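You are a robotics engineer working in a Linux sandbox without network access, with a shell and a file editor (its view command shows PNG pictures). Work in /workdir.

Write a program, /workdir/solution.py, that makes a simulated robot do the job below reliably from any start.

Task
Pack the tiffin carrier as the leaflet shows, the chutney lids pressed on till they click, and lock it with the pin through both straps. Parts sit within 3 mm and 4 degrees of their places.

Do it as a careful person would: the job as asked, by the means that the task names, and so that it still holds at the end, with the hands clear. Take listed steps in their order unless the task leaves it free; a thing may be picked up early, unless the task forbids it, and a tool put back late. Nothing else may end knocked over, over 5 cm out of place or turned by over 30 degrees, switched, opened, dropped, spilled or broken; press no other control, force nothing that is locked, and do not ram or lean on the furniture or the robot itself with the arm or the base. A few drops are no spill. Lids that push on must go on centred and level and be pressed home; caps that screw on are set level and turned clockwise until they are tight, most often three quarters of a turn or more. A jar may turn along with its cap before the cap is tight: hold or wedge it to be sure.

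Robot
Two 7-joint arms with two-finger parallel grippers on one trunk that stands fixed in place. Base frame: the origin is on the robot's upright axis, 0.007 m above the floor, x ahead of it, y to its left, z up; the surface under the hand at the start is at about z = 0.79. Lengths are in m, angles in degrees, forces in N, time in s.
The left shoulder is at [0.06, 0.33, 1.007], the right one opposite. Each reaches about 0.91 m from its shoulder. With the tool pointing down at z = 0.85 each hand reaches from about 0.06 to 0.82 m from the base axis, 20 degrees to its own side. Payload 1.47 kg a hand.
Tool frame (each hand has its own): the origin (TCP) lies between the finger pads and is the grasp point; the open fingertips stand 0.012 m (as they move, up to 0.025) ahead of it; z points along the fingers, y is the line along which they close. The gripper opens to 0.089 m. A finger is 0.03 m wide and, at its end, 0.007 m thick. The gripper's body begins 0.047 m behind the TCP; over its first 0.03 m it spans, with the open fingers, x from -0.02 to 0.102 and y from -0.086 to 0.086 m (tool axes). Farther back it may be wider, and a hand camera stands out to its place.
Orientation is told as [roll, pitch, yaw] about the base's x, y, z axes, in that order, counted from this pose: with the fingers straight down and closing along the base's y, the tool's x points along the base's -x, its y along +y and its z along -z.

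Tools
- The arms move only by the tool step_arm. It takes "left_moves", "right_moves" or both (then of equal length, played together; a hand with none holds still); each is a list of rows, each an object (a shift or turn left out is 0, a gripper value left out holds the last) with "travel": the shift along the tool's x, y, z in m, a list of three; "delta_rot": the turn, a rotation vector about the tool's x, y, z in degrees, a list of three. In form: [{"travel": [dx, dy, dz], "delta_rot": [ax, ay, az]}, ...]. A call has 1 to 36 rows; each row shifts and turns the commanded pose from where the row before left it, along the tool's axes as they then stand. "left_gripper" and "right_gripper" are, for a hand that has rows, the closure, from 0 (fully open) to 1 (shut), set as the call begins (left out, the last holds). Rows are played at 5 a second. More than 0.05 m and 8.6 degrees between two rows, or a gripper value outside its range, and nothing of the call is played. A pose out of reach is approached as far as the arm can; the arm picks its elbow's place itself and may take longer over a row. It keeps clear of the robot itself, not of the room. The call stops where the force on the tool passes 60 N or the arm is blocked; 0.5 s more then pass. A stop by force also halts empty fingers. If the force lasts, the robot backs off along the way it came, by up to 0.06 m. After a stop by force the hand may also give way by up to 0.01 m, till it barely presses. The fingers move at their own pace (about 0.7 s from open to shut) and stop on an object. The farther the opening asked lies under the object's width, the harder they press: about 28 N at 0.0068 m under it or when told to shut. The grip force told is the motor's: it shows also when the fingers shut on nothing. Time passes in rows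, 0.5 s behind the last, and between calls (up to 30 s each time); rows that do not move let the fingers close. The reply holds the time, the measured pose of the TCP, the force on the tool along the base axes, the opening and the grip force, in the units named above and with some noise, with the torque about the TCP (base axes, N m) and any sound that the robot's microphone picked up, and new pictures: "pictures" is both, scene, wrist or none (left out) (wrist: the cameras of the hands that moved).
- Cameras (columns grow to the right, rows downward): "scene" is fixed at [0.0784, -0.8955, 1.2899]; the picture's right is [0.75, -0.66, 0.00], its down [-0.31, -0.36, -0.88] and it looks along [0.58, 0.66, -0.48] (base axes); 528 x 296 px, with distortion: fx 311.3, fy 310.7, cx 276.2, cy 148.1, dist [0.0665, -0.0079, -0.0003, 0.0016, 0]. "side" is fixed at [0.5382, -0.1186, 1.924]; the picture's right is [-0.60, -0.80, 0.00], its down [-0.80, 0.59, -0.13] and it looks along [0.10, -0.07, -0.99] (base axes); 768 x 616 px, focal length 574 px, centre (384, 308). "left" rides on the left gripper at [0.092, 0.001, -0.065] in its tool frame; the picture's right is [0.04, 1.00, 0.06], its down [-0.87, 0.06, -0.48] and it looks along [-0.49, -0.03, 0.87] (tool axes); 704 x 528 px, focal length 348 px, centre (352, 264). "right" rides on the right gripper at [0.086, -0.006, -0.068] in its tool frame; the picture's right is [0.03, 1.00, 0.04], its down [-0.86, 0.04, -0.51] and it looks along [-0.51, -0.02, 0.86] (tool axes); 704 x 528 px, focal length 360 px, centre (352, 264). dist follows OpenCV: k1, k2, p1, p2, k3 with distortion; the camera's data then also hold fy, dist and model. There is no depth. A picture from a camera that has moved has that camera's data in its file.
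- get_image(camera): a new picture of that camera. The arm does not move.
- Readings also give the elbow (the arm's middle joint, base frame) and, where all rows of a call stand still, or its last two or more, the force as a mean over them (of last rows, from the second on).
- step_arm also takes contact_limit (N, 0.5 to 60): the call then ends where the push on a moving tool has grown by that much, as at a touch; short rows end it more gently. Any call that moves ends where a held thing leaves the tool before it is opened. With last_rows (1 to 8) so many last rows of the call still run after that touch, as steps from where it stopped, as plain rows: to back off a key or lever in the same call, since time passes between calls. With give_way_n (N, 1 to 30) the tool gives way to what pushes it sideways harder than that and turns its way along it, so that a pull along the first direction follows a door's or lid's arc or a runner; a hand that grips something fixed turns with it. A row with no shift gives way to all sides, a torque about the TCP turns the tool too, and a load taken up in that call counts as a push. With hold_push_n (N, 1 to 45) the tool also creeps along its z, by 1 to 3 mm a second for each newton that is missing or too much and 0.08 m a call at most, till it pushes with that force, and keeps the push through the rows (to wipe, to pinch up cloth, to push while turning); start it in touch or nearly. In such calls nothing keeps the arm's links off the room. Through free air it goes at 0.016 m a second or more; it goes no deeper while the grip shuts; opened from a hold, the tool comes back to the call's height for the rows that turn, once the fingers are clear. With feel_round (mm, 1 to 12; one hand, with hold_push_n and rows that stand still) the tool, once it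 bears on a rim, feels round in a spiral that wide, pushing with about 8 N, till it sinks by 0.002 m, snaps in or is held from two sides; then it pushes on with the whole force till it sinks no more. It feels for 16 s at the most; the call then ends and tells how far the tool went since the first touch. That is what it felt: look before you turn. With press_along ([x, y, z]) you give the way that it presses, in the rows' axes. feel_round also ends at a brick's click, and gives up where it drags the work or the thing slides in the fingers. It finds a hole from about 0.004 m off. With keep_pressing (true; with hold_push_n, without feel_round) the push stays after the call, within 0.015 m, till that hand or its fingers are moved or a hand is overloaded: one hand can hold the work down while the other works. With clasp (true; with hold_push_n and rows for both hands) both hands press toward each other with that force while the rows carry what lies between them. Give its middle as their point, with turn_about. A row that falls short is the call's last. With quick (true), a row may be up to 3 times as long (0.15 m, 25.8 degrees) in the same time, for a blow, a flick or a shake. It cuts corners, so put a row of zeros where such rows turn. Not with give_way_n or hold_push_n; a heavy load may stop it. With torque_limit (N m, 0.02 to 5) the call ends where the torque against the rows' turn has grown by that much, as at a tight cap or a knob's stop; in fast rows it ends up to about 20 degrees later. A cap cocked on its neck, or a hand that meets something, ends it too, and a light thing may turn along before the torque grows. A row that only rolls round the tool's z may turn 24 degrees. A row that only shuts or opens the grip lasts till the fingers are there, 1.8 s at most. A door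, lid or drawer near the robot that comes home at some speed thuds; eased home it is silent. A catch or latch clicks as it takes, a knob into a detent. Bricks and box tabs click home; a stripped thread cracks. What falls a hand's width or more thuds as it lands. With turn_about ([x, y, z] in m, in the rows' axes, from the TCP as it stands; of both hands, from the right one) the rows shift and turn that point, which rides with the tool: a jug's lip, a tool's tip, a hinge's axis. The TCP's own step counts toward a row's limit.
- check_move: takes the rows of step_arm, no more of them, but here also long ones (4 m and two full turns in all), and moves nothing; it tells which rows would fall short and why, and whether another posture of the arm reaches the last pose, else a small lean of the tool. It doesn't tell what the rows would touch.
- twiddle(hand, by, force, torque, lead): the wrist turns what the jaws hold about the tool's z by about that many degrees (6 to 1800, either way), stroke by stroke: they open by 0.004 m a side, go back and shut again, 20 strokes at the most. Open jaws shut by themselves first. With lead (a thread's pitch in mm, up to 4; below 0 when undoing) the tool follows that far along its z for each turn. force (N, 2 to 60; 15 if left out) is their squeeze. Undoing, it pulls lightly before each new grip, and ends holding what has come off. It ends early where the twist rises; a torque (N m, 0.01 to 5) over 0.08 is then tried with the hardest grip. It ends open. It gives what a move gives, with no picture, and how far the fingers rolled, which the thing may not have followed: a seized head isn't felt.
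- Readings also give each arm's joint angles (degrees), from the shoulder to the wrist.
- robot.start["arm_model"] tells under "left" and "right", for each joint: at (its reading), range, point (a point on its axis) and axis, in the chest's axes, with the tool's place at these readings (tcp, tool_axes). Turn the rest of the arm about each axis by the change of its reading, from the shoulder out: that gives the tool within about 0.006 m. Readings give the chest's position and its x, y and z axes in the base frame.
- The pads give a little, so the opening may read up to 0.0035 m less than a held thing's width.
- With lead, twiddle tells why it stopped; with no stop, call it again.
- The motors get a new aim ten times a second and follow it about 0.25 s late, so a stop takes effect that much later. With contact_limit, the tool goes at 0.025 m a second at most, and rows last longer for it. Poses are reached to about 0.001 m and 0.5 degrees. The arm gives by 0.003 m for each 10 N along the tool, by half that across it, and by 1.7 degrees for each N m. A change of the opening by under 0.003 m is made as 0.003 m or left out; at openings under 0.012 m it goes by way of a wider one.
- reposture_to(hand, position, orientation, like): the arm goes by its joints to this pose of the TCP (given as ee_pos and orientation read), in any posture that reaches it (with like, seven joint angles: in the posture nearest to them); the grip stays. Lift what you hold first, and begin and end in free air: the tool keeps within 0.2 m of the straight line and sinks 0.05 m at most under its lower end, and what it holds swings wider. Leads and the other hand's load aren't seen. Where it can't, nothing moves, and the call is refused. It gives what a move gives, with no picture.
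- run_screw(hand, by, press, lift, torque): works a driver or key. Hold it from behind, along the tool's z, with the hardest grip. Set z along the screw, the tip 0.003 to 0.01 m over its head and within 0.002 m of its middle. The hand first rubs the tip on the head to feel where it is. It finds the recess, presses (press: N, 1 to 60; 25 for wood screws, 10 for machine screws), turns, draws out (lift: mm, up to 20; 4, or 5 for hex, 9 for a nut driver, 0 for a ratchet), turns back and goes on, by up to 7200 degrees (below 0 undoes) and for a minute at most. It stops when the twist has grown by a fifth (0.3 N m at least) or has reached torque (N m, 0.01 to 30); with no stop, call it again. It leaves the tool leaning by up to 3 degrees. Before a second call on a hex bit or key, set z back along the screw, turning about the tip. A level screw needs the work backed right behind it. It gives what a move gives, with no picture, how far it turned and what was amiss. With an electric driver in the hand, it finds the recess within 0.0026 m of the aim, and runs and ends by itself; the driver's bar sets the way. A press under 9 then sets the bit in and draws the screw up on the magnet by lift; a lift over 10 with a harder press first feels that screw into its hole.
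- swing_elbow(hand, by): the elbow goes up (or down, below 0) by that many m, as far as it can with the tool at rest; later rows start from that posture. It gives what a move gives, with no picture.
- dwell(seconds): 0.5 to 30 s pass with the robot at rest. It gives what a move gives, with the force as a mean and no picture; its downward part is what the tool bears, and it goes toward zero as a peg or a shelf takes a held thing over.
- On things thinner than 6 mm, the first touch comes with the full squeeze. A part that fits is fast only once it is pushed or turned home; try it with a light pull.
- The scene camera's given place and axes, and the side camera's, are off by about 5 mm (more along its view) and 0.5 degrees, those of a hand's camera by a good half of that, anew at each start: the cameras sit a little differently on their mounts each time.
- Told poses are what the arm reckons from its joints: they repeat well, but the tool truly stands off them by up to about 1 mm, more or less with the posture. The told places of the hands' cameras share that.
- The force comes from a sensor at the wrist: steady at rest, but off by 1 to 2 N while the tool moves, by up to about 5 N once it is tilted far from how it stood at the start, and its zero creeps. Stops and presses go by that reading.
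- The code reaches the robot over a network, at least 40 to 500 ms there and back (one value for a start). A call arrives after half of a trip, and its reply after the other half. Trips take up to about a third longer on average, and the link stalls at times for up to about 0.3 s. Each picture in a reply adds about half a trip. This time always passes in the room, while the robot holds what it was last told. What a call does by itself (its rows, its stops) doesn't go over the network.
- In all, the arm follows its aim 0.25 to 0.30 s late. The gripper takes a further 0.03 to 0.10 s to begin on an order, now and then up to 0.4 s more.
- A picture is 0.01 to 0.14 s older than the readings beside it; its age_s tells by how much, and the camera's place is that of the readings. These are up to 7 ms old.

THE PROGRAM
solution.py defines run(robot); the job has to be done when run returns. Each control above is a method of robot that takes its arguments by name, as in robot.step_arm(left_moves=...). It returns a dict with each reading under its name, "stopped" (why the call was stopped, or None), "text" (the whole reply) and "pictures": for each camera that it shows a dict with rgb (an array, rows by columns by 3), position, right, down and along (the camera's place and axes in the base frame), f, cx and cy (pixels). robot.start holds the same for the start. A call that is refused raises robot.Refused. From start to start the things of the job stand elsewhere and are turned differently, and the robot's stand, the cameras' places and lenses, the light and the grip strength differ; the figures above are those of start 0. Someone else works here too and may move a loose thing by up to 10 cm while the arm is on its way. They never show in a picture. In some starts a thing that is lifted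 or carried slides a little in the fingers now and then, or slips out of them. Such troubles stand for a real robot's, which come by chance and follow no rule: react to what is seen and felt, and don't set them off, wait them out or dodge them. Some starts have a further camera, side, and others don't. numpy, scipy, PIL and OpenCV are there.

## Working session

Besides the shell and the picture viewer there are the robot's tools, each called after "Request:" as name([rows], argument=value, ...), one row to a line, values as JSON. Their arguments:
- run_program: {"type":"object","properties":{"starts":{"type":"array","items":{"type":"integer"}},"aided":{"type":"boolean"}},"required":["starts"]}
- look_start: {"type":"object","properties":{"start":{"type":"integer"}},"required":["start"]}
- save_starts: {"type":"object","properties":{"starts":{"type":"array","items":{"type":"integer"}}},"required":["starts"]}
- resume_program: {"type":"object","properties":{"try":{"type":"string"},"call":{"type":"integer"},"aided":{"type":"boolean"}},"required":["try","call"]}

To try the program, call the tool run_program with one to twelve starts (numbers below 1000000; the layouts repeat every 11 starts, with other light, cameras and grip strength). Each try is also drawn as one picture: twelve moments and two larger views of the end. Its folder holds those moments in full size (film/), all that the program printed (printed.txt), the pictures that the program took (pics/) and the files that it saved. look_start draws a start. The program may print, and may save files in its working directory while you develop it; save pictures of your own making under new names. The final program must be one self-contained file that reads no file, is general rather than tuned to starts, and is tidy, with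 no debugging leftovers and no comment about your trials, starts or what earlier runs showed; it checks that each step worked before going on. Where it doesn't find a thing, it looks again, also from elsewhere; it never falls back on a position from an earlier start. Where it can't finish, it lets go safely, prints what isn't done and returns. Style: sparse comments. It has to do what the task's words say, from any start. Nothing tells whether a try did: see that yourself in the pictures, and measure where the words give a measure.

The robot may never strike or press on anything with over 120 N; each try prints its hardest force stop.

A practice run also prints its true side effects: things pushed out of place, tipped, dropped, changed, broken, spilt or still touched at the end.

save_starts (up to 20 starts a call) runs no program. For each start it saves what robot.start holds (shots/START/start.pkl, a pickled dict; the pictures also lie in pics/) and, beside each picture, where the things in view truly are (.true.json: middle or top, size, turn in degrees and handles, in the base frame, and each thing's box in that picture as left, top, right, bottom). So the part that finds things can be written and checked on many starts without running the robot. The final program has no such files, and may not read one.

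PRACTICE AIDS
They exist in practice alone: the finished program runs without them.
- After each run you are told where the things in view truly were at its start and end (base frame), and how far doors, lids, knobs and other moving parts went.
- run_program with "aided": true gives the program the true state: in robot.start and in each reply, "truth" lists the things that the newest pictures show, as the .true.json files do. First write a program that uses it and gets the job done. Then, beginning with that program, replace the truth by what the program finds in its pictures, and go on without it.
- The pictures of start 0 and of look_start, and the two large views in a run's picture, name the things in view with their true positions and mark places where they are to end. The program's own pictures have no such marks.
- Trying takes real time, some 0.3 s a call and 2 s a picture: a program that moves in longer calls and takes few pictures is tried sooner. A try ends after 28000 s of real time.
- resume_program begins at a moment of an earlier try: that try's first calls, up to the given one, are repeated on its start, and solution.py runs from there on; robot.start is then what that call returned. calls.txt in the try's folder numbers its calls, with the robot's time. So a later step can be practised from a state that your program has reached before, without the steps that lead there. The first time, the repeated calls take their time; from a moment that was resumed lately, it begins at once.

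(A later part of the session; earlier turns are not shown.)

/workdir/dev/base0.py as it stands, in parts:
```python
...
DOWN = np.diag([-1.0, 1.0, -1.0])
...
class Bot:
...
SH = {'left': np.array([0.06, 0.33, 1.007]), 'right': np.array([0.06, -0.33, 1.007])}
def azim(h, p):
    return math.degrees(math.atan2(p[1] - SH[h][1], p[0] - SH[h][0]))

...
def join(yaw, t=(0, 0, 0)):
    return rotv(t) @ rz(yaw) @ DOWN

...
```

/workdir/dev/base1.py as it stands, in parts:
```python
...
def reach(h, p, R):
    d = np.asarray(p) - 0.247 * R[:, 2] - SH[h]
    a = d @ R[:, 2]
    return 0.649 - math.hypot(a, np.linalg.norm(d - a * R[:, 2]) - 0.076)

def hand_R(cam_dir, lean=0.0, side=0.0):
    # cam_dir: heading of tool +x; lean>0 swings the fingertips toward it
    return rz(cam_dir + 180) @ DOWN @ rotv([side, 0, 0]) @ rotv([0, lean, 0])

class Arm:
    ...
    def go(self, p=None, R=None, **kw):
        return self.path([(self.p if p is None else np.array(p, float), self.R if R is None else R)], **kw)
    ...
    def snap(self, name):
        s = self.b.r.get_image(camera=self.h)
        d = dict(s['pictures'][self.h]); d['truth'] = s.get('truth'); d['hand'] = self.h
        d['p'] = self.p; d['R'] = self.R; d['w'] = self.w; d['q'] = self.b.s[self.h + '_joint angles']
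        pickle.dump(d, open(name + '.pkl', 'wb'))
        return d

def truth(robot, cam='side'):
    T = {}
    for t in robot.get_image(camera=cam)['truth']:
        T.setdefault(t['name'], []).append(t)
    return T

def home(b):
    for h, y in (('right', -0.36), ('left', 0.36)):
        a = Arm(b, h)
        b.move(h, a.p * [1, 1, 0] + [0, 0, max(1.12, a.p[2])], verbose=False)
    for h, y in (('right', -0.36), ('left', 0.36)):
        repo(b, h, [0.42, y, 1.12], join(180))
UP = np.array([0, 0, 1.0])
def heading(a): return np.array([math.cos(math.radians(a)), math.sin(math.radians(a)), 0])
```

```bash
cd /workdir; cat > dev/pp.sh <<'E'
grep -v "^\[{" $1/printed.txt | grep -v -E "^(left|right|chest|t:)" | sed -E "s/'stopped in[^}]*//; s/stopped in row.*tool got/STOP/; s/.(left|right)_mean force.: /mf/g; s/  +/ /g" | cut -c1-220
E
sh dev/pp.sh runs/006_start10 | sed -E 's/err \[[^]]*\] \[[^]]*\]//; s/ right//' | head -118
```

```text
65.7 [ 0.5189 -0.0646 0.8935]  F [0.4, -0.6, -0.3] M [0.07, 0.06, -0.02] w 0.0296 0.0 
66.8 [ 0.515 -0.0639 0.81 ]  F [0.1, -0.8, -0.2] M [0.1, 0.02, -0.01] w 0.0296 0.0 
68.6 [ 0.5161 -0.0604 0.745 ]  F [0.5, -0.6, 0.0] M [0.08, 0.07, -0.03] w 0.0296 0.1 {mf[0.55, -0.66, -0.41]}
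69.8 grip [ 0.5159 -0.0604 0.7449] F [0.4, -0.4, -0.5] M [0.06, 0.22, -0.05] w 0.0056 26.8 {mf[0.27, -0.5, -0.28]}
72.5 lifted [ 0.5154 -0.0641 0.8903]  F [0.5, -0.5, -2.1] M [0.09, 0.18, -0.02] w 0.0056 27.3 {mf[0.32, -0.82, -1.91]}
 tiffin tin [0.577, -0.082, 0.862] 156.0 0 [0.836, 0.887]
 tiffin tin [0.734, -0.197, 0.721] -173.0 0 [0.696, 0.746]
74.8 [ 0.6721 -0.1804 0.8956]  F [0.3, -0.6, -1.8] M [0.12, 0.15, -0.02] w 0.0056 27.4 {mf[0.59, -0.88, -1.9]}
75.8 [ 0.6712 -0.1851 0.8751]  F [1.0, -0.7, -2.2] M [0.12, 0.25, -0.07] w 0.0056 26.9 
79.9 down [ 0.6718 -0.1835 0.7955]  F [0.6, 0.6, -0.4] M [0.11, 0.09, 0.07] w 0.0056 27.7 STOP {}
STOP
80.9 grip [ 0.6719 -0.185 0.7957] F [0.2, -0.7, -0.5] M [0.06, 0.04, -0.01] w 0.02 0.1 {mf[0.26, -0.36, -0.16]}
82.2 [ 0.6708 -0.1844 0.8955]  F [0.2, -0.3, 0.2] M [0.05, 0.02, -0.01] w 0.02 0.1 
83.8 [ 0.7352 -0.1981 0.8912]  F [-0.1, -0.3, 0.0] M [0.03, 0.0, 0.0] w 0.0888 0.2 {mf[0.52, -0.05, 0.03]}
 tiffin frame [0.734, -0.198, 0.753] -103.0 0 [0.691, 0.816]
 tiffin tin [0.734, -0.201, 0.767] 157.0 0 [0.741, 0.793]
 tiffin tin [0.734, -0.199, 0.721] -173.0 0 [0.696, 0.746]
87.5 [ 0.6165 -0.4722 0.7794]  F [0.1, -0.3, 0.2] M [0.05, 0.01, 0.0] w 0.0628 0.1 
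89.2 [ 0.6163 -0.4719 0.719 ]  F [0.3, 0.0, 0.4] M [0.02, 0.04, 0.01] w 0.0628 0.0 
90.3 grip [ 0.6163 -0.472 0.7193] F [-0.1, 0.2, 0.4] M [-0.03, 0.03, 0.0] w 0.0472 18.1 {mf[0.23, -0.04, 0.25]}
93.5 [ 0.763 -0.2075 0.8619]  F [0.1, -0.4, -0.9] M [0.04, 0.01, 0.0] w 0.0472 18.2 
94.3 [ 0.7644 -0.2079 0.8442]  F [0.9, 0.1, 0.0] M [-0.01, 0.11, 0.0] w 0.0472 18.7 
 tomato chutney pot [0.764, -0.208, 0.829] 158.0 0 [0.815, 0.843]
98.1 down [ 0.7628 -0.2068 0.7743]  F [0.3, -0.5, 0.6] M [0.02, 0.0, 0.01] w 0.0472 18.2 STOP {}
99.0 grip [ 0.7627 -0.2067 0.7744] F [0.1, -0.1, 0.1] M [0.02, 0.02, 0.0] w 0.0544 0.1 {mf[0.21, -0.25, 0.2]}
100.4 [ 0.7627 -0.2072 0.8742]  F [0.3, 0.3, 0.2] M [-0.05, 0.05, 0.0] w 0.0544 0.1 
 tomato chutney pot [0.762, -0.207, 0.76] 158.0 0 [0.746, 0.773]
102.9 [ 0.6411 -0.3717 0.7804]  F [0.1, -0.2, 0.2] M [0.03, 0.02, 0.0] w 0.0624 0.1 
104.6 [ 0.6417 -0.3703 0.7196]  F [0.0, -0.2, 0.0] M [0.03, 0.02, 0.01] w 0.0624 0.0 
105.8 grip [ 0.6417 -0.3702 0.7198] F [0.3, -0.1, 0.2] M [0.04, 0.04, 0.01] w 0.0472 18.8 {mf[0.11, -0.1, 0.21]}
108.5 [ 0.7038 -0.1942 0.8607]  F [0.2, -0.3, -0.8] M [0.04, 0.04, 0.01] w 0.0472 18.7 
110.1 [ 0.7047 -0.1958 0.8427]  F [0.3, -0.4, -0.9] M [0.05, 0.05, 0.0] w 0.0472 18.2 
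 mint chutney pot [0.704, -0.195, 0.827] 148.0 0 [0.814, 0.841]
113.8 down [ 0.7049 -0.1943 0.775 ]  F [0.4, 0.1, 0.4] M [0.01, 0.07, 0.0] w 0.0472 18.2 STOP {}
115.5 grip [ 0.7048 -0.1945 0.7737] F [0.3, -0.2, 0.1] M [0.04, 0.05, 0.02] w 0.0544 0.0 {mf[0.17, -0.23, 0.22]}
116.7 [ 0.7035 -0.1943 0.8732]  F [0.4, 0.0, 0.2] M [0.01, 0.07, 0.01] w 0.0544 0.0 
 mint chutney pot [0.704, -0.195, 0.76] 148.0 0 [0.746, 0.773]
119.4 [ 0.5149 -0.3445 0.7707]  F [0.1, 0.1, 0.2] M [0.0, 0.02, 0.0] w 0.0704 0.0 
120.8 [ 0.5142 -0.3455 0.7153]  F [0.3, -0.1, 0.1] M [0.02, 0.06, 0.0] w 0.0704 0.0 
122.5 grip [ 0.5145 -0.3455 0.7155] F [0.5, 0.0, 2.6] M [-0.02, 0.02, 0.01] w 0.0552 27.7 {mf[0.29, -0.17, 1.55]}
125.8 [ 0.7621 -0.2074 0.86 ]  F [0.1, -0.3, -0.1] M [0.06, 0.01, 0.0] w 0.0552 27.5 
127.4 [ 0.7621 -0.2073 0.8218]  F [-0.1, 0.0, 0.0] M [0.01, -0.01, 0.01] w 0.0552 27.6 
 chutney pot lid [0.762, -0.207, 0.803] 152.0 1 [0.797, 0.81]
 chutney pot lid [0.494, -0.445, 0.697] 150.0 0 [0.691, 0.703]
129.7 touch [ 0.7625 -0.2071 0.791 ]  F [0.1, -0.3, 1.2] M [0.05, -0.01, 0.01] w 0.0552 27.7 STOP {}
 tomato chutney pot [0.762, -0.207, 0.76] 158.0 0 [0.746, 0.773]
 chutney pot lid [0.762, -0.207, 0.772] 151.0 0 [0.766, 0.779]
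 chutney pot lid [0.494, -0.445, 0.697] 150.0 0 [0.691, 0.703]
130.6 push [ 0.7626 -0.207 0.791 ] F [0.1, -0.1, 1.9] M [0.01, -0.01, 0.0] w 0.0552 27.1 
131.4 push [ 0.7625 -0.2068 0.7909] F [-0.9, -0.3, 4.4] M [-0.01, 0.03, 0.0] w 0.0552 28.0 
132.2 push [ 0.7627 -0.2068 0.7909] F [0.1, -0.2, 4.4] M [-0.01, 0.06, 0.01] w 0.0552 28.1 
132.9 push [ 0.763 -0.2067 0.7908] F [0.2, -0.6, 6.6] M [0.0, 0.06, 0.01] w 0.0552 27.7 
133.7 push [ 0.763 -0.2066 0.7908] F [0.3, 0.2, 7.3] M [-0.01, 0.07, 0.01] w 0.0552 27.8 
134.6 push [ 0.7632 -0.2067 0.7905] F [-1.0, -0.1, 9.0] M [0.01, 0.03, 0.0] w 0.0552 28.1 
135.4 push [ 0.7633 -0.2068 0.7904] F [-1.5, -0.2, 10.0] M [0.01, 0.08, 0.01] w 0.0552 27.6 
136.2 push [ 0.7636 -0.2068 0.7903] F [-2.5, -0.5, 11.3] M [0.03, 0.06, 0.01] w 0.0552 28.0 
136.9 push [ 0.7636 -0.207 0.7893] F [-2.1, -0.5, 11.4] M [0.02, 0.09, 0.01] w 0.0552 27.8 {'heard': 'snap'}
137.7 push [ 0.7638 -0.2069 0.7893] F [-1.3, -0.7, 12.9] M [0.01, 0.13, 0.0] w 0.0552 27.8 
138.5 push [ 0.7639 -0.2069 0.7893] F [-2.0, -0.7, 14.5] M [-0.04, 0.2, 0.02] w 0.0552 28.1 
139.3 push [ 0.7641 -0.2069 0.7893] F [-2.5, -1.0, 15.9] M [-0.02, 0.2, 0.01] w 0.0552 27.7 
 tomato chutney pot [0.764, -0.207, 0.759] 158.0 0 [0.745, 0.773]
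 chutney pot lid [0.764, -0.207, 0.771] 151.0 0 [0.765, 0.777]
 chutney pot lid [0.494, -0.445, 0.697] 150.0 0 [0.691, 0.703]
140.2 ease [ 0.7644 -0.2067 0.7889] F [0.1, -0.4, 9.7] M [0.03, 0.02, 0.01] w 0.0552 27.6 
142.3 grip [ 0.7641 -0.2067 0.788 ] F [0.0, -0.2, 0.5] M [0.05, 0.0, 0.02] w 0.062 0.1 {mf[0.19, -0.21, 0.29]}
143.3 [ 0.7621 -0.2071 0.8496]  F [-0.1, -0.4, -0.1] M [0.06, -0.01, -0.02] w 0.062 0.0 
 tomato chutney pot [0.764, -0.207, 0.759] 158.0 0 [0.745, 0.773]
 chutney pot lid [0.764, -0.207, 0.771] 151.0 0 [0.765, 0.777]
 chutney pot lid [0.494, -0.445, 0.697] 150.0 0 [0.691, 0.703]
144.7 [ 0.7628 -0.207 0.8168]  F [0.3, -0.1, 0.4] M [0.02, 0.05, -0.01] w 0.0124 0.1 
148.0 press [ 0.7679 -0.2079 0.7991]  F [-2.8, -2.0, 31.5] M [0.01, 0.39, 0.06] w 0.0148 4.7 
p_force: 0.1
149.2 [ 0.7578 -0.2058 0.8536]  F [0.2, 0.0, 0.7] M [-0.01, 0.04, 0.0] w 0.0124 0.1 stopped in row 2 (right hand): the held thing left the tool; the commanded pose is now the measu
150.6 grip [ 0.7579 -0.2063 0.8536] F [0.1, -0.2, 0.3] M [0.04, 0.02, 0.01] w 0.0888 0.2 {mf[0.08, -0.34, 0.1]}
 tomato chutney pot [0.761, -0.203, 0.759] 158.0 0 [0.745, 0.773]
 chutney pot lid [0.761, -0.203, 0.771] 152.0 0 [0.765, 0.777]
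 chutney pot lid [0.494, -0.445, 0.697] 150.0 0 [0.691, 0.703]
153.8 [ 0.494 -0.444 0.7699]  F [0.0, -0.1, 0.2] M [0.02, 0.0, 0.01] w 0.0708 0.0 
155.2 [ 0.4941 -0.4458 0.7143]  F [0.0, -0.1, 0.2] M [0.03, 0.01, 0.01] w 0.0708 0.1 
156.9 grip [ 0.4932 -0.4453 0.715 ] F [0.2, -0.3, 0.1] M [0.06, 0.04, 0.01] w 0.0552 27.6 {mf[0.13, -0.28, 0.12]}
160.3 [ 0.7063 -0.1952 0.8597]  F [0.3, 0.0, 0.1] M [0.01, 0.05, 0.01] w 0.0552 27.8 
161.8 [ 0.7064 -0.1954 0.8222]  F [0.1, -0.4, -0.2] M [0.07, 0.02, 0.0] w 0.0552 28.3 
 chutney pot lid [0.761, -0.203, 0.771] 152.0 0 [0.765, 0.777]
 chutney pot lid [0.707, -0.196, 0.805] 150.0 0 [0.799, 0.811]
163.8 touch [ 0.707 -0.1959 0.8 ]  F [-0.2, -0.5, 0.9] M [0.07, -0.01, 0.0] w 0.0552 27.9 STOP {}
 mint chutney pot [0.706, -0.194, 0.759] 149.0 0 [0.745, 0.773]
 chutney pot lid [0.761, -0.203, 0.771] 152.0 0 [0.765, 0.777]
 chutney pot lid [0.708, -0.196, 0.783] 150.0 0 [0.776, 0.789]
164.6 push [ 0.7067 -0.1955 0.7999] F [-0.2, -0.2, 2.0] M [0.04, 0.0, 0.0] w 0.0552 28.0 
165.4 push [ 0.707 -0.1952 0.8 ] F [-1.0, -0.4, 3.6] M [0.01, -0.08, 0.0] w 0.0552 27.6 
166.2 push [ 0.7073 -0.195 0.7998] F [0.0, -0.3, 4.3] M [0.03, -0.1, 0.01] w 0.0552 28.0 
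166.9 push [ 0.7074 -0.195 0.7997] F [-0.8, -0.3, 5.6] M [0.0, -0.14, -0.01] w 0.0552 27.3 
167.7 push [ 0.7079 -0.1948 0.7995] F [-1.9, -0.9, 7.7] M [0.0, -0.14, -0.03] w 0.0552 27.6 
168.5 push [ 0.7082 -0.1947 0.7992] F [-1.7, -0.6, 7.8] M [-0.05, -0.12, -0.02] w 0.0552 27.7 
169.3 push [ 0.7087 -0.1948 0.7982] F [-1.7, -0.7, 7.8] M [-0.05, -0.1, -0.04] w 0.0552 27.9 
170.1 push [ 0.7084 -0.1948 0.7981] F [-0.3, -0.4, 8.8] M [0.01, -0.03, 0.0] w 0.0552 27.7 
170.8 push [ 0.7089 -0.1947 0.7982] F [-0.9, -0.5, 11.1] M [0.0, 0.02, 0.01] w 0.0552 27.8 
171.6 push [ 0.709 -0.1946 0.7981] F [-1.9, -0.9, 13.0] M [-0.01, 0.04, -0.01] w 0.0552 28.1 
172.4 push [ 0.7091 -0.1946 0.7981] F [-2.5, -1.2, 14.5] M [-0.01, 0.06, -0.01] w 0.0552 27.7 
173.2 push [ 0.7093 -0.1943 0.7982] F [-3.2, -1.1, 16.1] M [-0.04, 0.05, 0.0] w 0.0552 27.8 
 mint chutney pot [0.707, -0.193, 0.759] 149.0 0 [0.745, 0.773]
 chutney pot lid [0.763, -0.202, 0.771] 152.0 1 [0.764, 0.777]
 chutney pot lid [0.71, -0.195, 0.781] 150.0 4 [0.772, 0.789]
174.0 ease [ 0.7092 -0.1943 0.7982] F [-0.7, -0.5, 10.0] M [-0.03, -0.02, 0.0] w 0.0552 27.7 
176.6 grip [ 0.7084 -0.1938 0.7973] F [-0.1, -0.5, -0.1] M [0.08, -0.02, 0.01] w 0.0624 0.1 {mf[0.17, -0.22, 0.22]}
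177.7 [ 0.7057 -0.1949 0.8602]  F [0.1, -0.2, 0.8] M [0.04, 0.01, 0.0] w 0.0624 0.2 
 mint chutney pot [0.706, -0.193, 0.759] 149.0 0 [0.745, 0.773]
 chutney pot lid [0.763, -0.202, 0.771] 152.0 0 [0.765, 0.777]
 chutney pot lid [0.71, -0.194, 0.781] 150.0 4 [0.772, 0.79]
178.6 [ 0.707 -0.1945 0.8171]  F [0.8, -0.1, 0.8] M [0.06, 0.09, 0.01] w 0.0116 0.1 
181.0 press [ 0.7126 -0.195 0.8096]  F [-0.9, -0.7, 3.8] M [0.04, 0.1, 0.01] w 0.0116 0.1 STOP {}
096]
STOP
182.0 [ 0.7054 -0.1959 0.8793]  F [0.2, -0.4, -0.5] M [0.07, 0.04, 0.0] w 0.0116 0.0 
183.4 grip [ 0.7063 -0.1956 0.8793] F [0.3, -0.2, 0.0] M [0.03, 0.06, 0.01] w 0.0884 0.0 {mf[0.07, -0.25, -0.14]}
 mint chutney pot [0.713, -0.192, 0.759] 149.0 0 [0.745, 0.773]
 chutney pot lid [0.771, -0.204, 0.771] 151.0 0 [0.765, 0.777]
 chutney pot lid [0.713, -0.191, 0.772] 149.0 0 [0.766, 0.778]
```

```bash
cd /workdir; cat > dev/mont.py <<'E'
import pickle,cv2,numpy as np,sys
run=sys.argv[1]; names=sys.argv[2:]
ims=[pickle.load(open(f'/workdir/runs/{run}/{n}.pkl','rb'))['rgb'][...,::-1].copy() for n in names]
for im,n in zip(ims,names): cv2.putText(im,n,(5,20),0,.6,(0,255,255),2)
k=2 if len(ims)<=4 else 3
while len(ims)%k: ims.append(ims[0]*0)
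M=np.vstack([np.hstack(ims[i:i+k]) for i in range(0,len(ims),k)])
if k==3: M=cv2.resize(M,None,fx=.7,fy=.7,interpolation=cv2.INTER_AREA)
cv2.imwrite('/workdir/v/a.png',M)
E
python3 dev/mont.py 006_start10 tin_held tin_in mint_hover toma_held mint_in cap_hover tomacap_held mintcap_done lid_held
```

```text
(no output)
```

View /workdir/v/a.png

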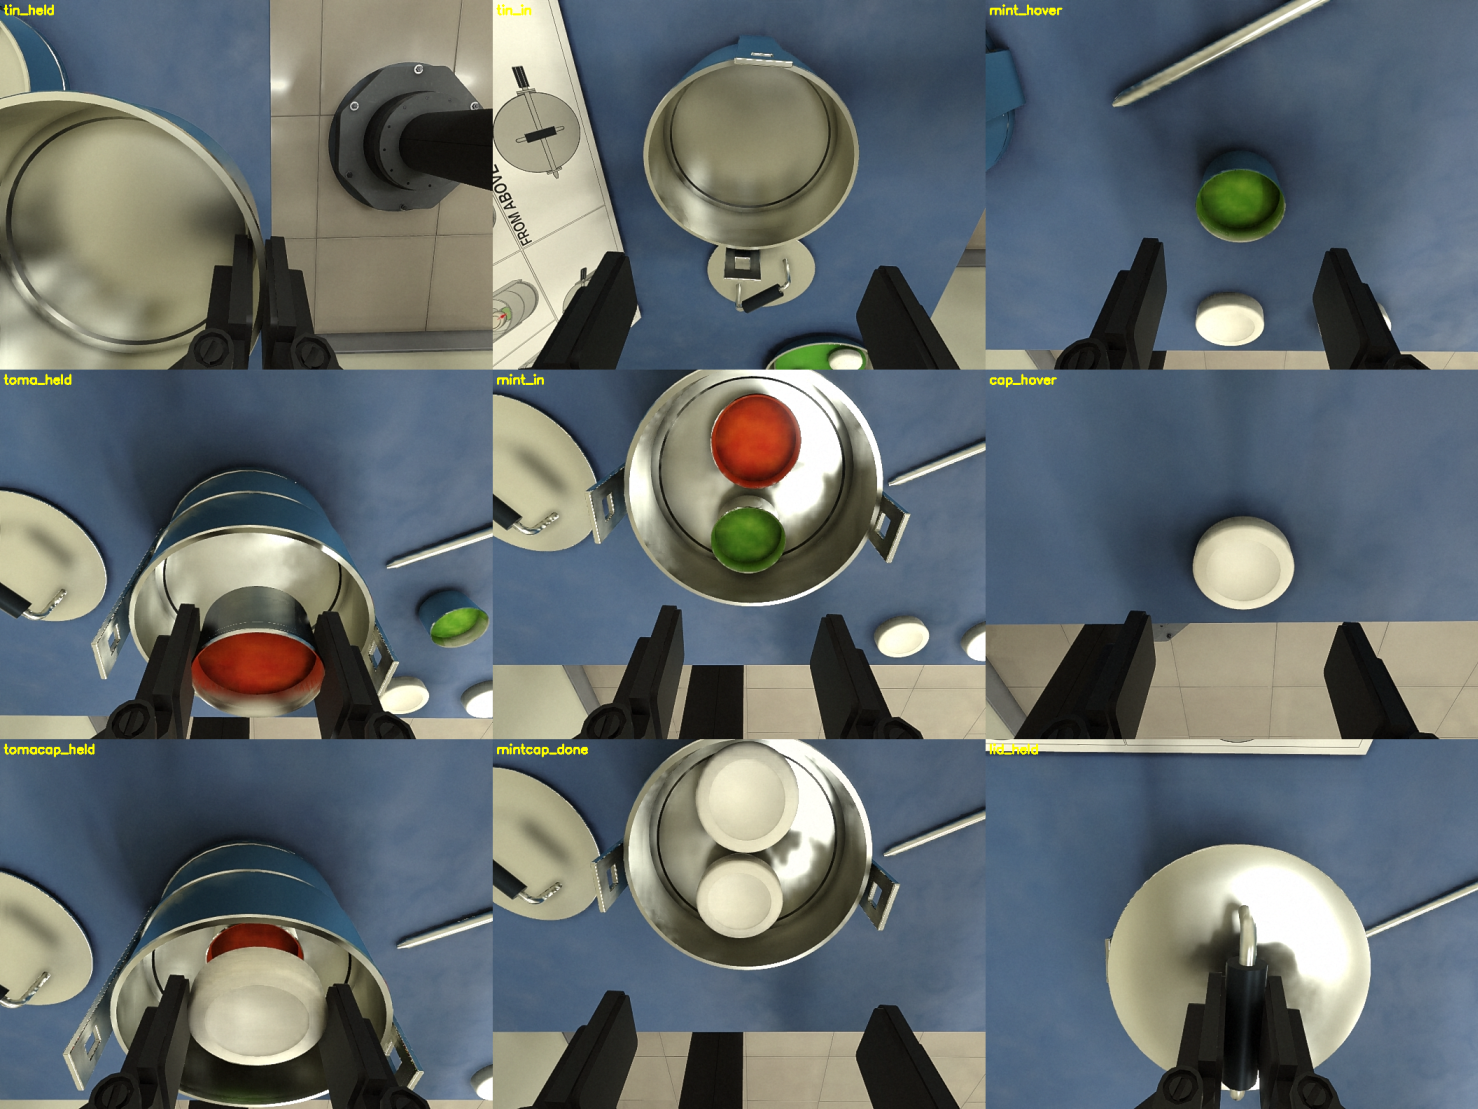

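```bash
cd /workdir/dev; cat > e4.py <<'E'

def run(robot):
    b = Bot(robot); L = Arm(b, 'left'); A = Arm(b, 'right')
    home(b)
    T = truth(robot)
    pickle.dump(T, open('truth.pkl', 'wb'))
    fr = T['tiffin frame'][0]; z0 = fr['foot_top_z'][0]; s = fr['size'][0] / 0.128
    xy = lambda t: np.array(t['centre'][:2] + [z0])
    for a, ys in ((A, (-0.5, -0.3, -0.1)), (L, (0.42, 0.22, 0.02))):
        for i, y in enumerate(ys):
            a.go([0.62 if i != 1 else 0.68, y, 1.1], hand_R(0, 35 if i != 1 else 28), still=1, tag='survey'); a.snap('s_%s%d' % (a.h, i))
        c = min((xy(t) for t in T['tiffin tin'] + T['tiffin lid']), key=lambda p: np.linalg.norm(p - SH[a.h]))
        p = c + UP * 0.22
        while reach(a.h, p, DOWN) < 0.03: p -= heading(azim(a.h, p)) * 0.005
        for i, k in enumerate((-135, -45, 45, 135)):
            a.go(p, hand_R(azim(a.h, p) + k), still=2, tag='cal'); a.snap('c_%s%d' % (a.h, i))
        names = ['tiffin frame', 'locking pin', 'mint chutney pot', 'chutney pot lid'] if a is A else ['tiffin lid', 'idli']
        for n in names:
            c = np.mean([xy(t) for t in T[n]], 0); az = azim(a.h, c)
            mp, mR = b.mount[a.h]
            for lean in range(15, 70, 3):
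                R = hand_R(az, lean)
                d = R @ mR @ np.array([0, -0.15, 1]) * (0.3 if n == 'tiffin frame' else 0.26)
                p = c - d - R @ mp
                if reach(a.h, p, R) > 0.02: break
            p[2] = max(p[2], z0 + .19)
            a.go(p, R, still=2, tag=n); a.snap('h_' + n.replace(' ', '_'))
        a.go([0.42, 0.36 if a is L else -.36, 1.12], join(180))
E
cat base0.py base1.py e4.py > ../solution.py
```

```text
(no output)
```

Request:
run_program(starts=[0,1,2,3,4,5,6,7,8,9,10], aided=true)

```text
start 0: the program ran to its end; ended at 93 s after 47 calls; force stops 0; side effects: none; picture: runs/007_start0/film.png
truly, at the start (base frame, m): tiffin frame middle [0.745, -0.217, 0.861], turned -119.0 degrees; tiffin tin middle [0.858, -0.017, 0.819], turned 169.0 degrees; tiffin tin middle [0.539, -0.267, 0.819], turned 173.0 degrees; idli middle [0.719, 0.178, 0.807], turned -27.0 degrees; idli middle [0.656, 0.229, 0.807], turned 150.0 degrees; idli middle [0.652, 0.135, 0.807], turned -97.0 degrees; mint chutney pot middle [0.585, -0.477, 0.805], turned 160.0 degrees; tomato chutney pot middle [0.541, -0.573, 0.805], turned -157.0 degrees; tiffin lid middle [0.568, -0.071, 0.82], turned -87.0 degrees; locking pin middle [0.699, -0.501, 0.797], turned -118.0 degrees; chutney pot lid middle [0.469, -0.426, 0.797], turned 149.0 degrees; chutney pot lid middle [0.433, -0.568, 0.797], turned 149.0 degrees; steel idli dish middle [0.69, 0.183, 0.802], turned 175.0 degrees
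truly, at the end (base frame, m): tiffin frame middle [0.745, -0.217, 0.861], turned -119.0 degrees; tiffin tin middle [0.858, -0.017, 0.819], turned 169.0 degrees; tiffin tin middle [0.539, -0.267, 0.819], turned 173.0 degrees; idli middle [0.719, 0.178, 0.807], turned -27.0 degrees; idli middle [0.656, 0.229, 0.807], turned 150.0 degrees; idli middle [0.652, 0.135, 0.807], turned -97.0 degrees; mint chutney pot middle [0.585, -0.477, 0.805], turned 160.0 degrees; tomato chutney pot middle [0.541, -0.573, 0.805], turned -157.0 degrees; tiffin lid middle [0.568, -0.071, 0.82], turned -87.0 degrees; locking pin middle [0.699, -0.501, 0.797], turned -118.0 degrees; chutney pot lid middle [0.469, -0.426, 0.797], turned 149.0 degrees; chutney pot lid middle [0.433, -0.568, 0.797], turned 149.0 degrees
right_mean force': [-0.02, 0.02, 0.26]}
42.5 right tiffin frame [ 0.719  -0.2345  1.0018] err [-0.2  0.4 -0.3] [-0.1 -0.  -0.2] F [-0.5, 0.1, -0.2] M [-0.01, -0.09, 0.0] w 0.0888 0.1  {'right_mean force': [-0.16, 0.08, -0.19]}
45.8 right locking pin [ 0.6641 -0.5043  0.9801] err [0.4 0.1 0.1] [0.1 0.1 0. ] F [-0.2, 0.4, -0.2] M [-0.07, -0.05, -0.01] w 0.0888 0.1  {'right_mean force': [-0.26, 0.1, -0.25]}
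48.3 right mint chutney pot [ 0.5495 -0.4803  0.9792] err [-0.1 -0.3 -0.8] [ 0.1 -0.1  0.1] F [-0.4, 0.4, 0.0] M [-0.07, -0.06, -0.01] w 0.0888 0.1  {'right_mean force': [-1.08, 0.8, -0.1]}
50.8 right chutney pot lid [ 0.4163 -0.4959  0.9804] err [ 0.7 -0.5  0.4] [-0.1  0.   0.1] F [-0.3, 0.2, -0.2] M [-0.04, -0.06, -0.01] w 0.0888 0.0  {'right_mean force': [-0.89, 0.06, -0.42]}
53.3 right  [ 0.4199 -0.3602  1.1201] err [-0.1 -0.2  0.1] [-0.  -0.1  0. ] F [0.5, 0.1, -0.3] M [-0.04, 0.08, 0.0] w 0.0888 0.0  
55.6 left survey [0.6198 0.421  1.1004] err [-0.2  1.   0.4] [ 0.1 -0.2 -0. ] F [0.6, 0.2, -0.1] M [-0.03, 0.07, -0.03] w 0.0888 0.0  
58.4 left survey [0.6805 0.2198 1.0992] err [ 0.5 -0.2 -0.8] [ 0.2 -0.1  0.2] F [0.3, 0.1, -0.2] M [0.0, 0.03, -0.01] w 0.0888 0.1  
61.2 left survey [0.6198 0.0199 1.1009] err [-0.2 -0.1  0.9] [-0.2  0.2 -0.1] F [0.0, 0.1, -0.1] M [0.0, 0.01, -0.01] w 0.0888 0.1  
68.2 left cal [ 0.5636 -0.0671  1.0098] err [-0.5  0.8 -0.2] [ 0.1 -0.1  0.1] F [-0.1, 0.1, 0.3] M [-0.01, -0.01, 0.0] w 0.0888 0.0  {'left_mean force': [-0.09, 0.03, 0.34]}
72.3 left cal [ 0.5646 -0.0687  1.0096] err [ 0.5 -0.8 -0.4] [-0.   0.2 -0. ] F [-0.1, -0.7, 0.0] M [0.11, -0.02, -0.01] w 0.0888 0.0  {'left_mean force': [-0.07, -0.29, 0.21]}
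76.5 left cal [ 0.5642 -0.0679  1.0092] err [ 0.1  0.  -0.8] [ 0.2  0.  -0.2] F [0.0, 0.3, 0.0] M [-0.04, 0.0, 0.0] w 0.0888 0.2  {'left_mean force': [0.04, 0.31, -0.04]}
80.6 left cal [ 0.5641 -0.0676  1.0107] err [0.  0.3 0.7] [-0.1  0.1 -0. ] F [-0.2, -0.4, -0.2] M [0.07, -0.03, -0.01] w 0.0888 0.2  {'left_mean force': [-0.21, -0.29, -0.03]}
86.1 left tiffin lid [ 0.5266 -0.0498  0.9802] err [ 0.4 -0.2  0.2] [ 0.1 -0.2  0.1] F [-0.6, 0.0, -0.1] M [0.01, -0.09, 0.0] w 0.0888 0.1  {'left_mean force': [-0.44, 0.12, 0.17]}
89.2 left idli [0.6283 0.183  0.9795] err [-0.4  0.4 -0.5] [-0.   0.3 -0.2] F [-0.1, -0.2, 0.1] M [0.03, -0.01, -0.01] w 0.0888 0.0  {'left_mean force': [0.02, 0.29, 0.01]}
92.8 left  [0.419  0.3585 1.1186] err [-1.  -1.5 -1.4] [-0.1 -0.3  0.2] F [0.1, 0.0, 0.0] M [0.0, 0.02, -0.01] w 0.0888 0.0

start 1: the program ran to its end; ended at 78 s after 47 calls; force stops 0; side effects: none; picture: runs/007_start1/film.png
truly, at the start (base frame, m): tiffin frame middle [0.718, -0.253, 0.763], turned -99.0 degrees; tiffin tin middle [0.583, -0.081, 0.73], turned -175.0 degrees; tiffin tin middle [0.576, -0.277, 0.73], turned -156.0 degrees; idli middle [0.753, 0.147, 0.721], turned 19.0 degrees; idli middle [0.676, 0.145, 0.721], turned -106.0 degrees; idli middle [0.704, 0.089, 0.721], turned 9.0 degrees; mint chutney pot middle [0.56, -0.548, 0.72], turned 138.0 degrees; tomato chutney pot middle [0.583, -0.438, 0.72], turned 146.0 degrees; tiffin lid middle [0.762, -0.034, 0.731], turned -87.0 degrees; locking pin middle [0.673, -0.476, 0.713], turned -105.0 degrees; chutney pot lid middle [0.526, -0.411, 0.713], turned 167.0 degrees; chutney pot lid middle [0.494, -0.481, 0.713], turned 163.0 degrees
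truly, at the end (base frame, m): tiffin frame middle [0.718, -0.253, 0.763], turned -99.0 degrees; tiffin tin middle [0.583, -0.081, 0.73], turned -175.0 degrees; tiffin tin middle [0.576, -0.277, 0.73], turned -156.0 degrees; idli middle [0.753, 0.147, 0.721], turned 19.0 degrees; idli middle [0.676, 0.145, 0.721], turned -106.0 degrees; idli middle [0.704, 0.089, 0.721], turned 9.0 degrees; mint chutney pot middle [0.56, -0.548, 0.72], turned 138.0 degrees; tomato chutney pot middle [0.583, -0.438, 0.72], turned 146.0 degrees; tiffin lid middle [0.762, -0.034, 0.731], turned -87.0 degrees; locking pin middle [0.673, -0.476, 0.713], turned -105.0 degrees; chutney pot lid middle [0.526, -0.411, 0.713], turned 167.0 degrees; chutney pot lid middle [0.494, -0.481, 0.713], turned 163.0 degrees
] w 0.0888 0.1  {'right_mean force': [0.03, -0.04, 0.05]}
37.1 right tiffin frame [ 0.6831 -0.2526  0.918 ] err [-0.4 -0.   0.2] [0.  0.  0.1] F [-0.3, 0.1, -0.4] M [-0.02, -0.06, -0.01] w 0.0888 0.0  {'right_mean force': [-0.29, 0.41, -0.24]}
39.5 right locking pin [ 0.6365 -0.4626  0.8975] err [ 0.3  0.1 -0.5] [-0.2 -0.1  0. ] F [-0.3, 0.2, -0.3] M [-0.02, -0.06, 0.0] w 0.0888 0.0  {'right_mean force': [-0.39, -0.09, -0.29]}
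41.4 right mint chutney pot [ 0.5254 -0.5283  0.898 ] err [-0.7  0.2  0. ] [0.2 0.  0.2] F [-0.4, 0.3, -0.2] M [-0.04, -0.07, 0.0] w 0.0888 0.0  {'right_mean force': [-0.76, 0.14, -0.26]}
43.3 right chutney pot lid [ 0.4743 -0.432   0.8977] err [ 0.8  0.1 -0.3] [ 0.1 -0.  -0.3] F [-0.5, 0.4, -0.3] M [-0.05, -0.09, -0.01] w 0.0888 0.0  {'right_mean force': [-0.85, 0.59, -0.2]}
45.4 right  [ 0.4202 -0.3591  1.1194] err [ 0.2  0.9 -0.6] [-0.3 -0.   0.2] F [0.2, 0.1, -0.4] M [-0.02, 0.02, 0.0] w 0.0888 0.1  
47.3 left survey [0.6197 0.4207 1.099 ] err [-0.3  0.7 -1. ] [0.1 0.4 0.3] F [-0.4, 0.1, -0.3] M [-0.02, -0.08, 0.01] w 0.0888 0.0  
49.7 left survey [0.6794 0.2191 1.1014] err [-0.6 -0.9  1.4] [-0.  -0.5  0. ] F [-0.2, 0.1, -0.7] M [-0.01, -0.06, 0.0] w 0.0888 0.1  
52.0 left survey [0.6193 0.0204 1.1001] err [-0.7  0.4  0.1] [-0.  -0.  -0.3] F [-0.8, -0.3, -0.8] M [0.04, -0.15, 0.03] w 0.0888 0.0  
58.3 left cal [ 0.5819 -0.081   0.9285] err [-1.1  0.   0.5] [-0.   0.2  0.2] F [0.0, 0.1, 0.1] M [-0.01, 0.0, 0.0] w 0.0888 0.0  {'left_mean force': [-0.02, -0.03, 0.2]}
61.8 left cal [ 0.5834 -0.0807  0.9285] err [0.4 0.3 0.5] [-0.2 -0.   0.1] F [0.4, -0.1, 0.2] M [0.02, 0.06, 0.0] w 0.0888 0.0  {'left_mean force': [0.26, -0.14, 0.06]}
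65.4 left cal [ 0.5834 -0.0807  0.9284] err [0.4 0.3 0.4] [ 0.1  0.2 -0. ] F [0.0, 0.1, 0.2] M [-0.03, 0.01, 0.0] w 0.0888 0.0  {'left_mean force': [0.16, 0.18, 0.19]}
68.9 left cal [ 0.5836 -0.0809  0.9286] err [0.6 0.1 0.6] [-0.1 -0.   0.3] F [0.1, 0.0, 0.3] M [0.0, 0.01, 0.0] w 0.0888 0.1  {'left_mean force': [0.05, 0.02, 0.38]}
73.6 left tiffin lid [ 0.7313 -0.0158  0.8982] err [0.  0.1 0.2] [-0.1 -0.2  0. ] F [-0.2, -0.6, -0.1] M [0.08, -0.03, 0.02] w 0.0888 0.1  {'left_mean force': [0.03, -0.46, -0.11]}
75.7 left idli [0.6773 0.1391 0.8995] err [-0.3 -0.3  1.5] [ 0.3  0.  -0.1] F [-0.2, -0.1, 0.1] M [0.02, -0.01, 0.01] w 0.0888 0.0  {'left_mean force': [-0.44, 0.0, 0.02]}
78.4 left  [0.4205 0.3603 1.119 ] err [ 0.5  0.3 -1. ] [-0.4 -0.3 -0. ] F [-0.2, -0.2, 0.1] M [0.03, -0.02, 0.0] w 0.0888 0.0

start 2: the program ran to its end; ended at 84 s after 47 calls; force stops 0; side effects: none; picture: runs/007_start2/film.png
truly, at the start (base frame, m): tiffin frame middle [0.733, 0.103, 0.753], turned -94.0 degrees; tiffin tin middle [0.679, 0.257, 0.719], turned -177.0 degrees; tiffin tin middle [0.591, 0.018, 0.719], turned -178.0 degrees; idli middle [0.59, 0.466, 0.71], turned 164.0 degrees; idli middle [0.522, 0.495, 0.71], turned 107.0 degrees; idli middle [0.542, 0.437, 0.71], turned 75.0 degrees; mint chutney pot middle [0.721, -0.067, 0.709], turned -162.0 degrees; tomato chutney pot middle [0.704, -0.192, 0.709], turned -152.0 degrees; tiffin lid middle [0.55, 0.173, 0.72], turned -38.0 degrees; locking pin middle [0.811, -0.101, 0.702], turned -96.0 degrees; chutney pot lid middle [0.637, -0.116, 0.702], turned 174.0 degrees; chutney pot lid middle [0.634, -0.214, 0.702], turned -148.0 degrees; steel urad dal canister middle [0.682, -0.451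, 0.765], turned -56.0 degrees; steel idli dish middle [0.564, 0.47, 0.706], turned 177.0 degrees; washing-up liquid middle [0.451, 0.629, 0.803], turned -46.0 degrees
truly, at the end (base frame, m): tiffin frame middle [0.733, 0.103, 0.753], turned -94.0 degrees; tiffin tin middle [0.679, 0.257, 0.719], turned -177.0 degrees; tiffin tin middle [0.591, 0.018, 0.719], turned -178.0 degrees; idli middle [0.59, 0.466, 0.71], turned 164.0 degrees; idli middle [0.522, 0.495, 0.71], turned 107.0 degrees; idli middle [0.542, 0.437, 0.71], turned 75.0 degrees; mint chutney pot middle [0.721, -0.067, 0.709], turned -162.0 degrees; tomato chutney pot middle [0.704, -0.192, 0.709], turned -152.0 degrees; tiffin lid middle [0.55, 0.173, 0.72], turned -38.0 degrees; locking pin middle [0.811, -0.101, 0.702], turned -96.0 degrees; chutney pot lid middle [0.637, -0.116, 0.702], turned 174.0 degrees; chutney pot lid middle [0.634, -0.214, 0.702], turned -148.0 degrees; washing-up liquid middle [0.451, 0.629, 0.803], turned -46.0 degrees
 0.1] F [0.3, 0.0, 0.1] M [0.0, 0.05, 0.01] w 0.0887 0.1  {'right_mean force': [0.14, 0.02, -0.03]}
40.5 right tiffin frame [0.6943 0.1    0.9052] err [-0.6  0.8  0.3] [0.1 0.2 0.2] F [0.4, 0.0, -0.1] M [0.01, 0.05, 0.02] w 0.0887 0.0  {'right_mean force': [0.24, 0.03, -0.1]}
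43.0 right locking pin [ 0.7795 -0.0959  0.887 ] err [-0.2 -1.1  0. ] [-0.2 -0.2  0.1] F [0.2, 0.1, 0.0] M [0.0, 0.03, 0.01] w 0.0887 0.0  {'right_mean force': [0.4, -0.3, -0.05]}
44.9 right mint chutney pot [ 0.6974 -0.0593  0.8868] err [-0.2  0.8 -0.2] [ 0.3 -0.1 -0.1] F [0.3, -0.1, 0.0] M [0.01, 0.04, 0.02] w 0.0887 0.0  {'right_mean force': [-0.32, 0.13, -0.07]}
47.0 right chutney pot lid [ 0.6129 -0.1565  0.8879] err [ 0.  -0.7  0.9] [0.  0.2 0.1] F [0.3, 0.0, 0.1] M [-0.01, 0.04, 0.01] w 0.0887 0.1  {'right_mean force': [-0.32, -0.31, 0.15]}
49.9 right  [ 0.4191 -0.3581  1.12  ] err [-0.9  1.9  0. ] [-0.2 -0.4  0.1] F [0.5, 0.2, -0.1] M [-0.03, 0.06, 0.02] w 0.0887 0.1  
51.8 left survey [0.6195 0.4212 1.0999] err [-0.5  1.2 -0.1] [-0.1  0.1 -0.1] F [0.4, 0.3, 0.4] M [-0.05, 0.08, 0.03] w 0.0887 0.0  
54.3 left survey [0.6811 0.2198 1.1001] err [ 1.1 -0.2  0.1] [-0.1 -0.1  0.3] F [0.5, -0.5, 0.1] M [0.06, 0.07, 0.08] w 0.0887 0.1  
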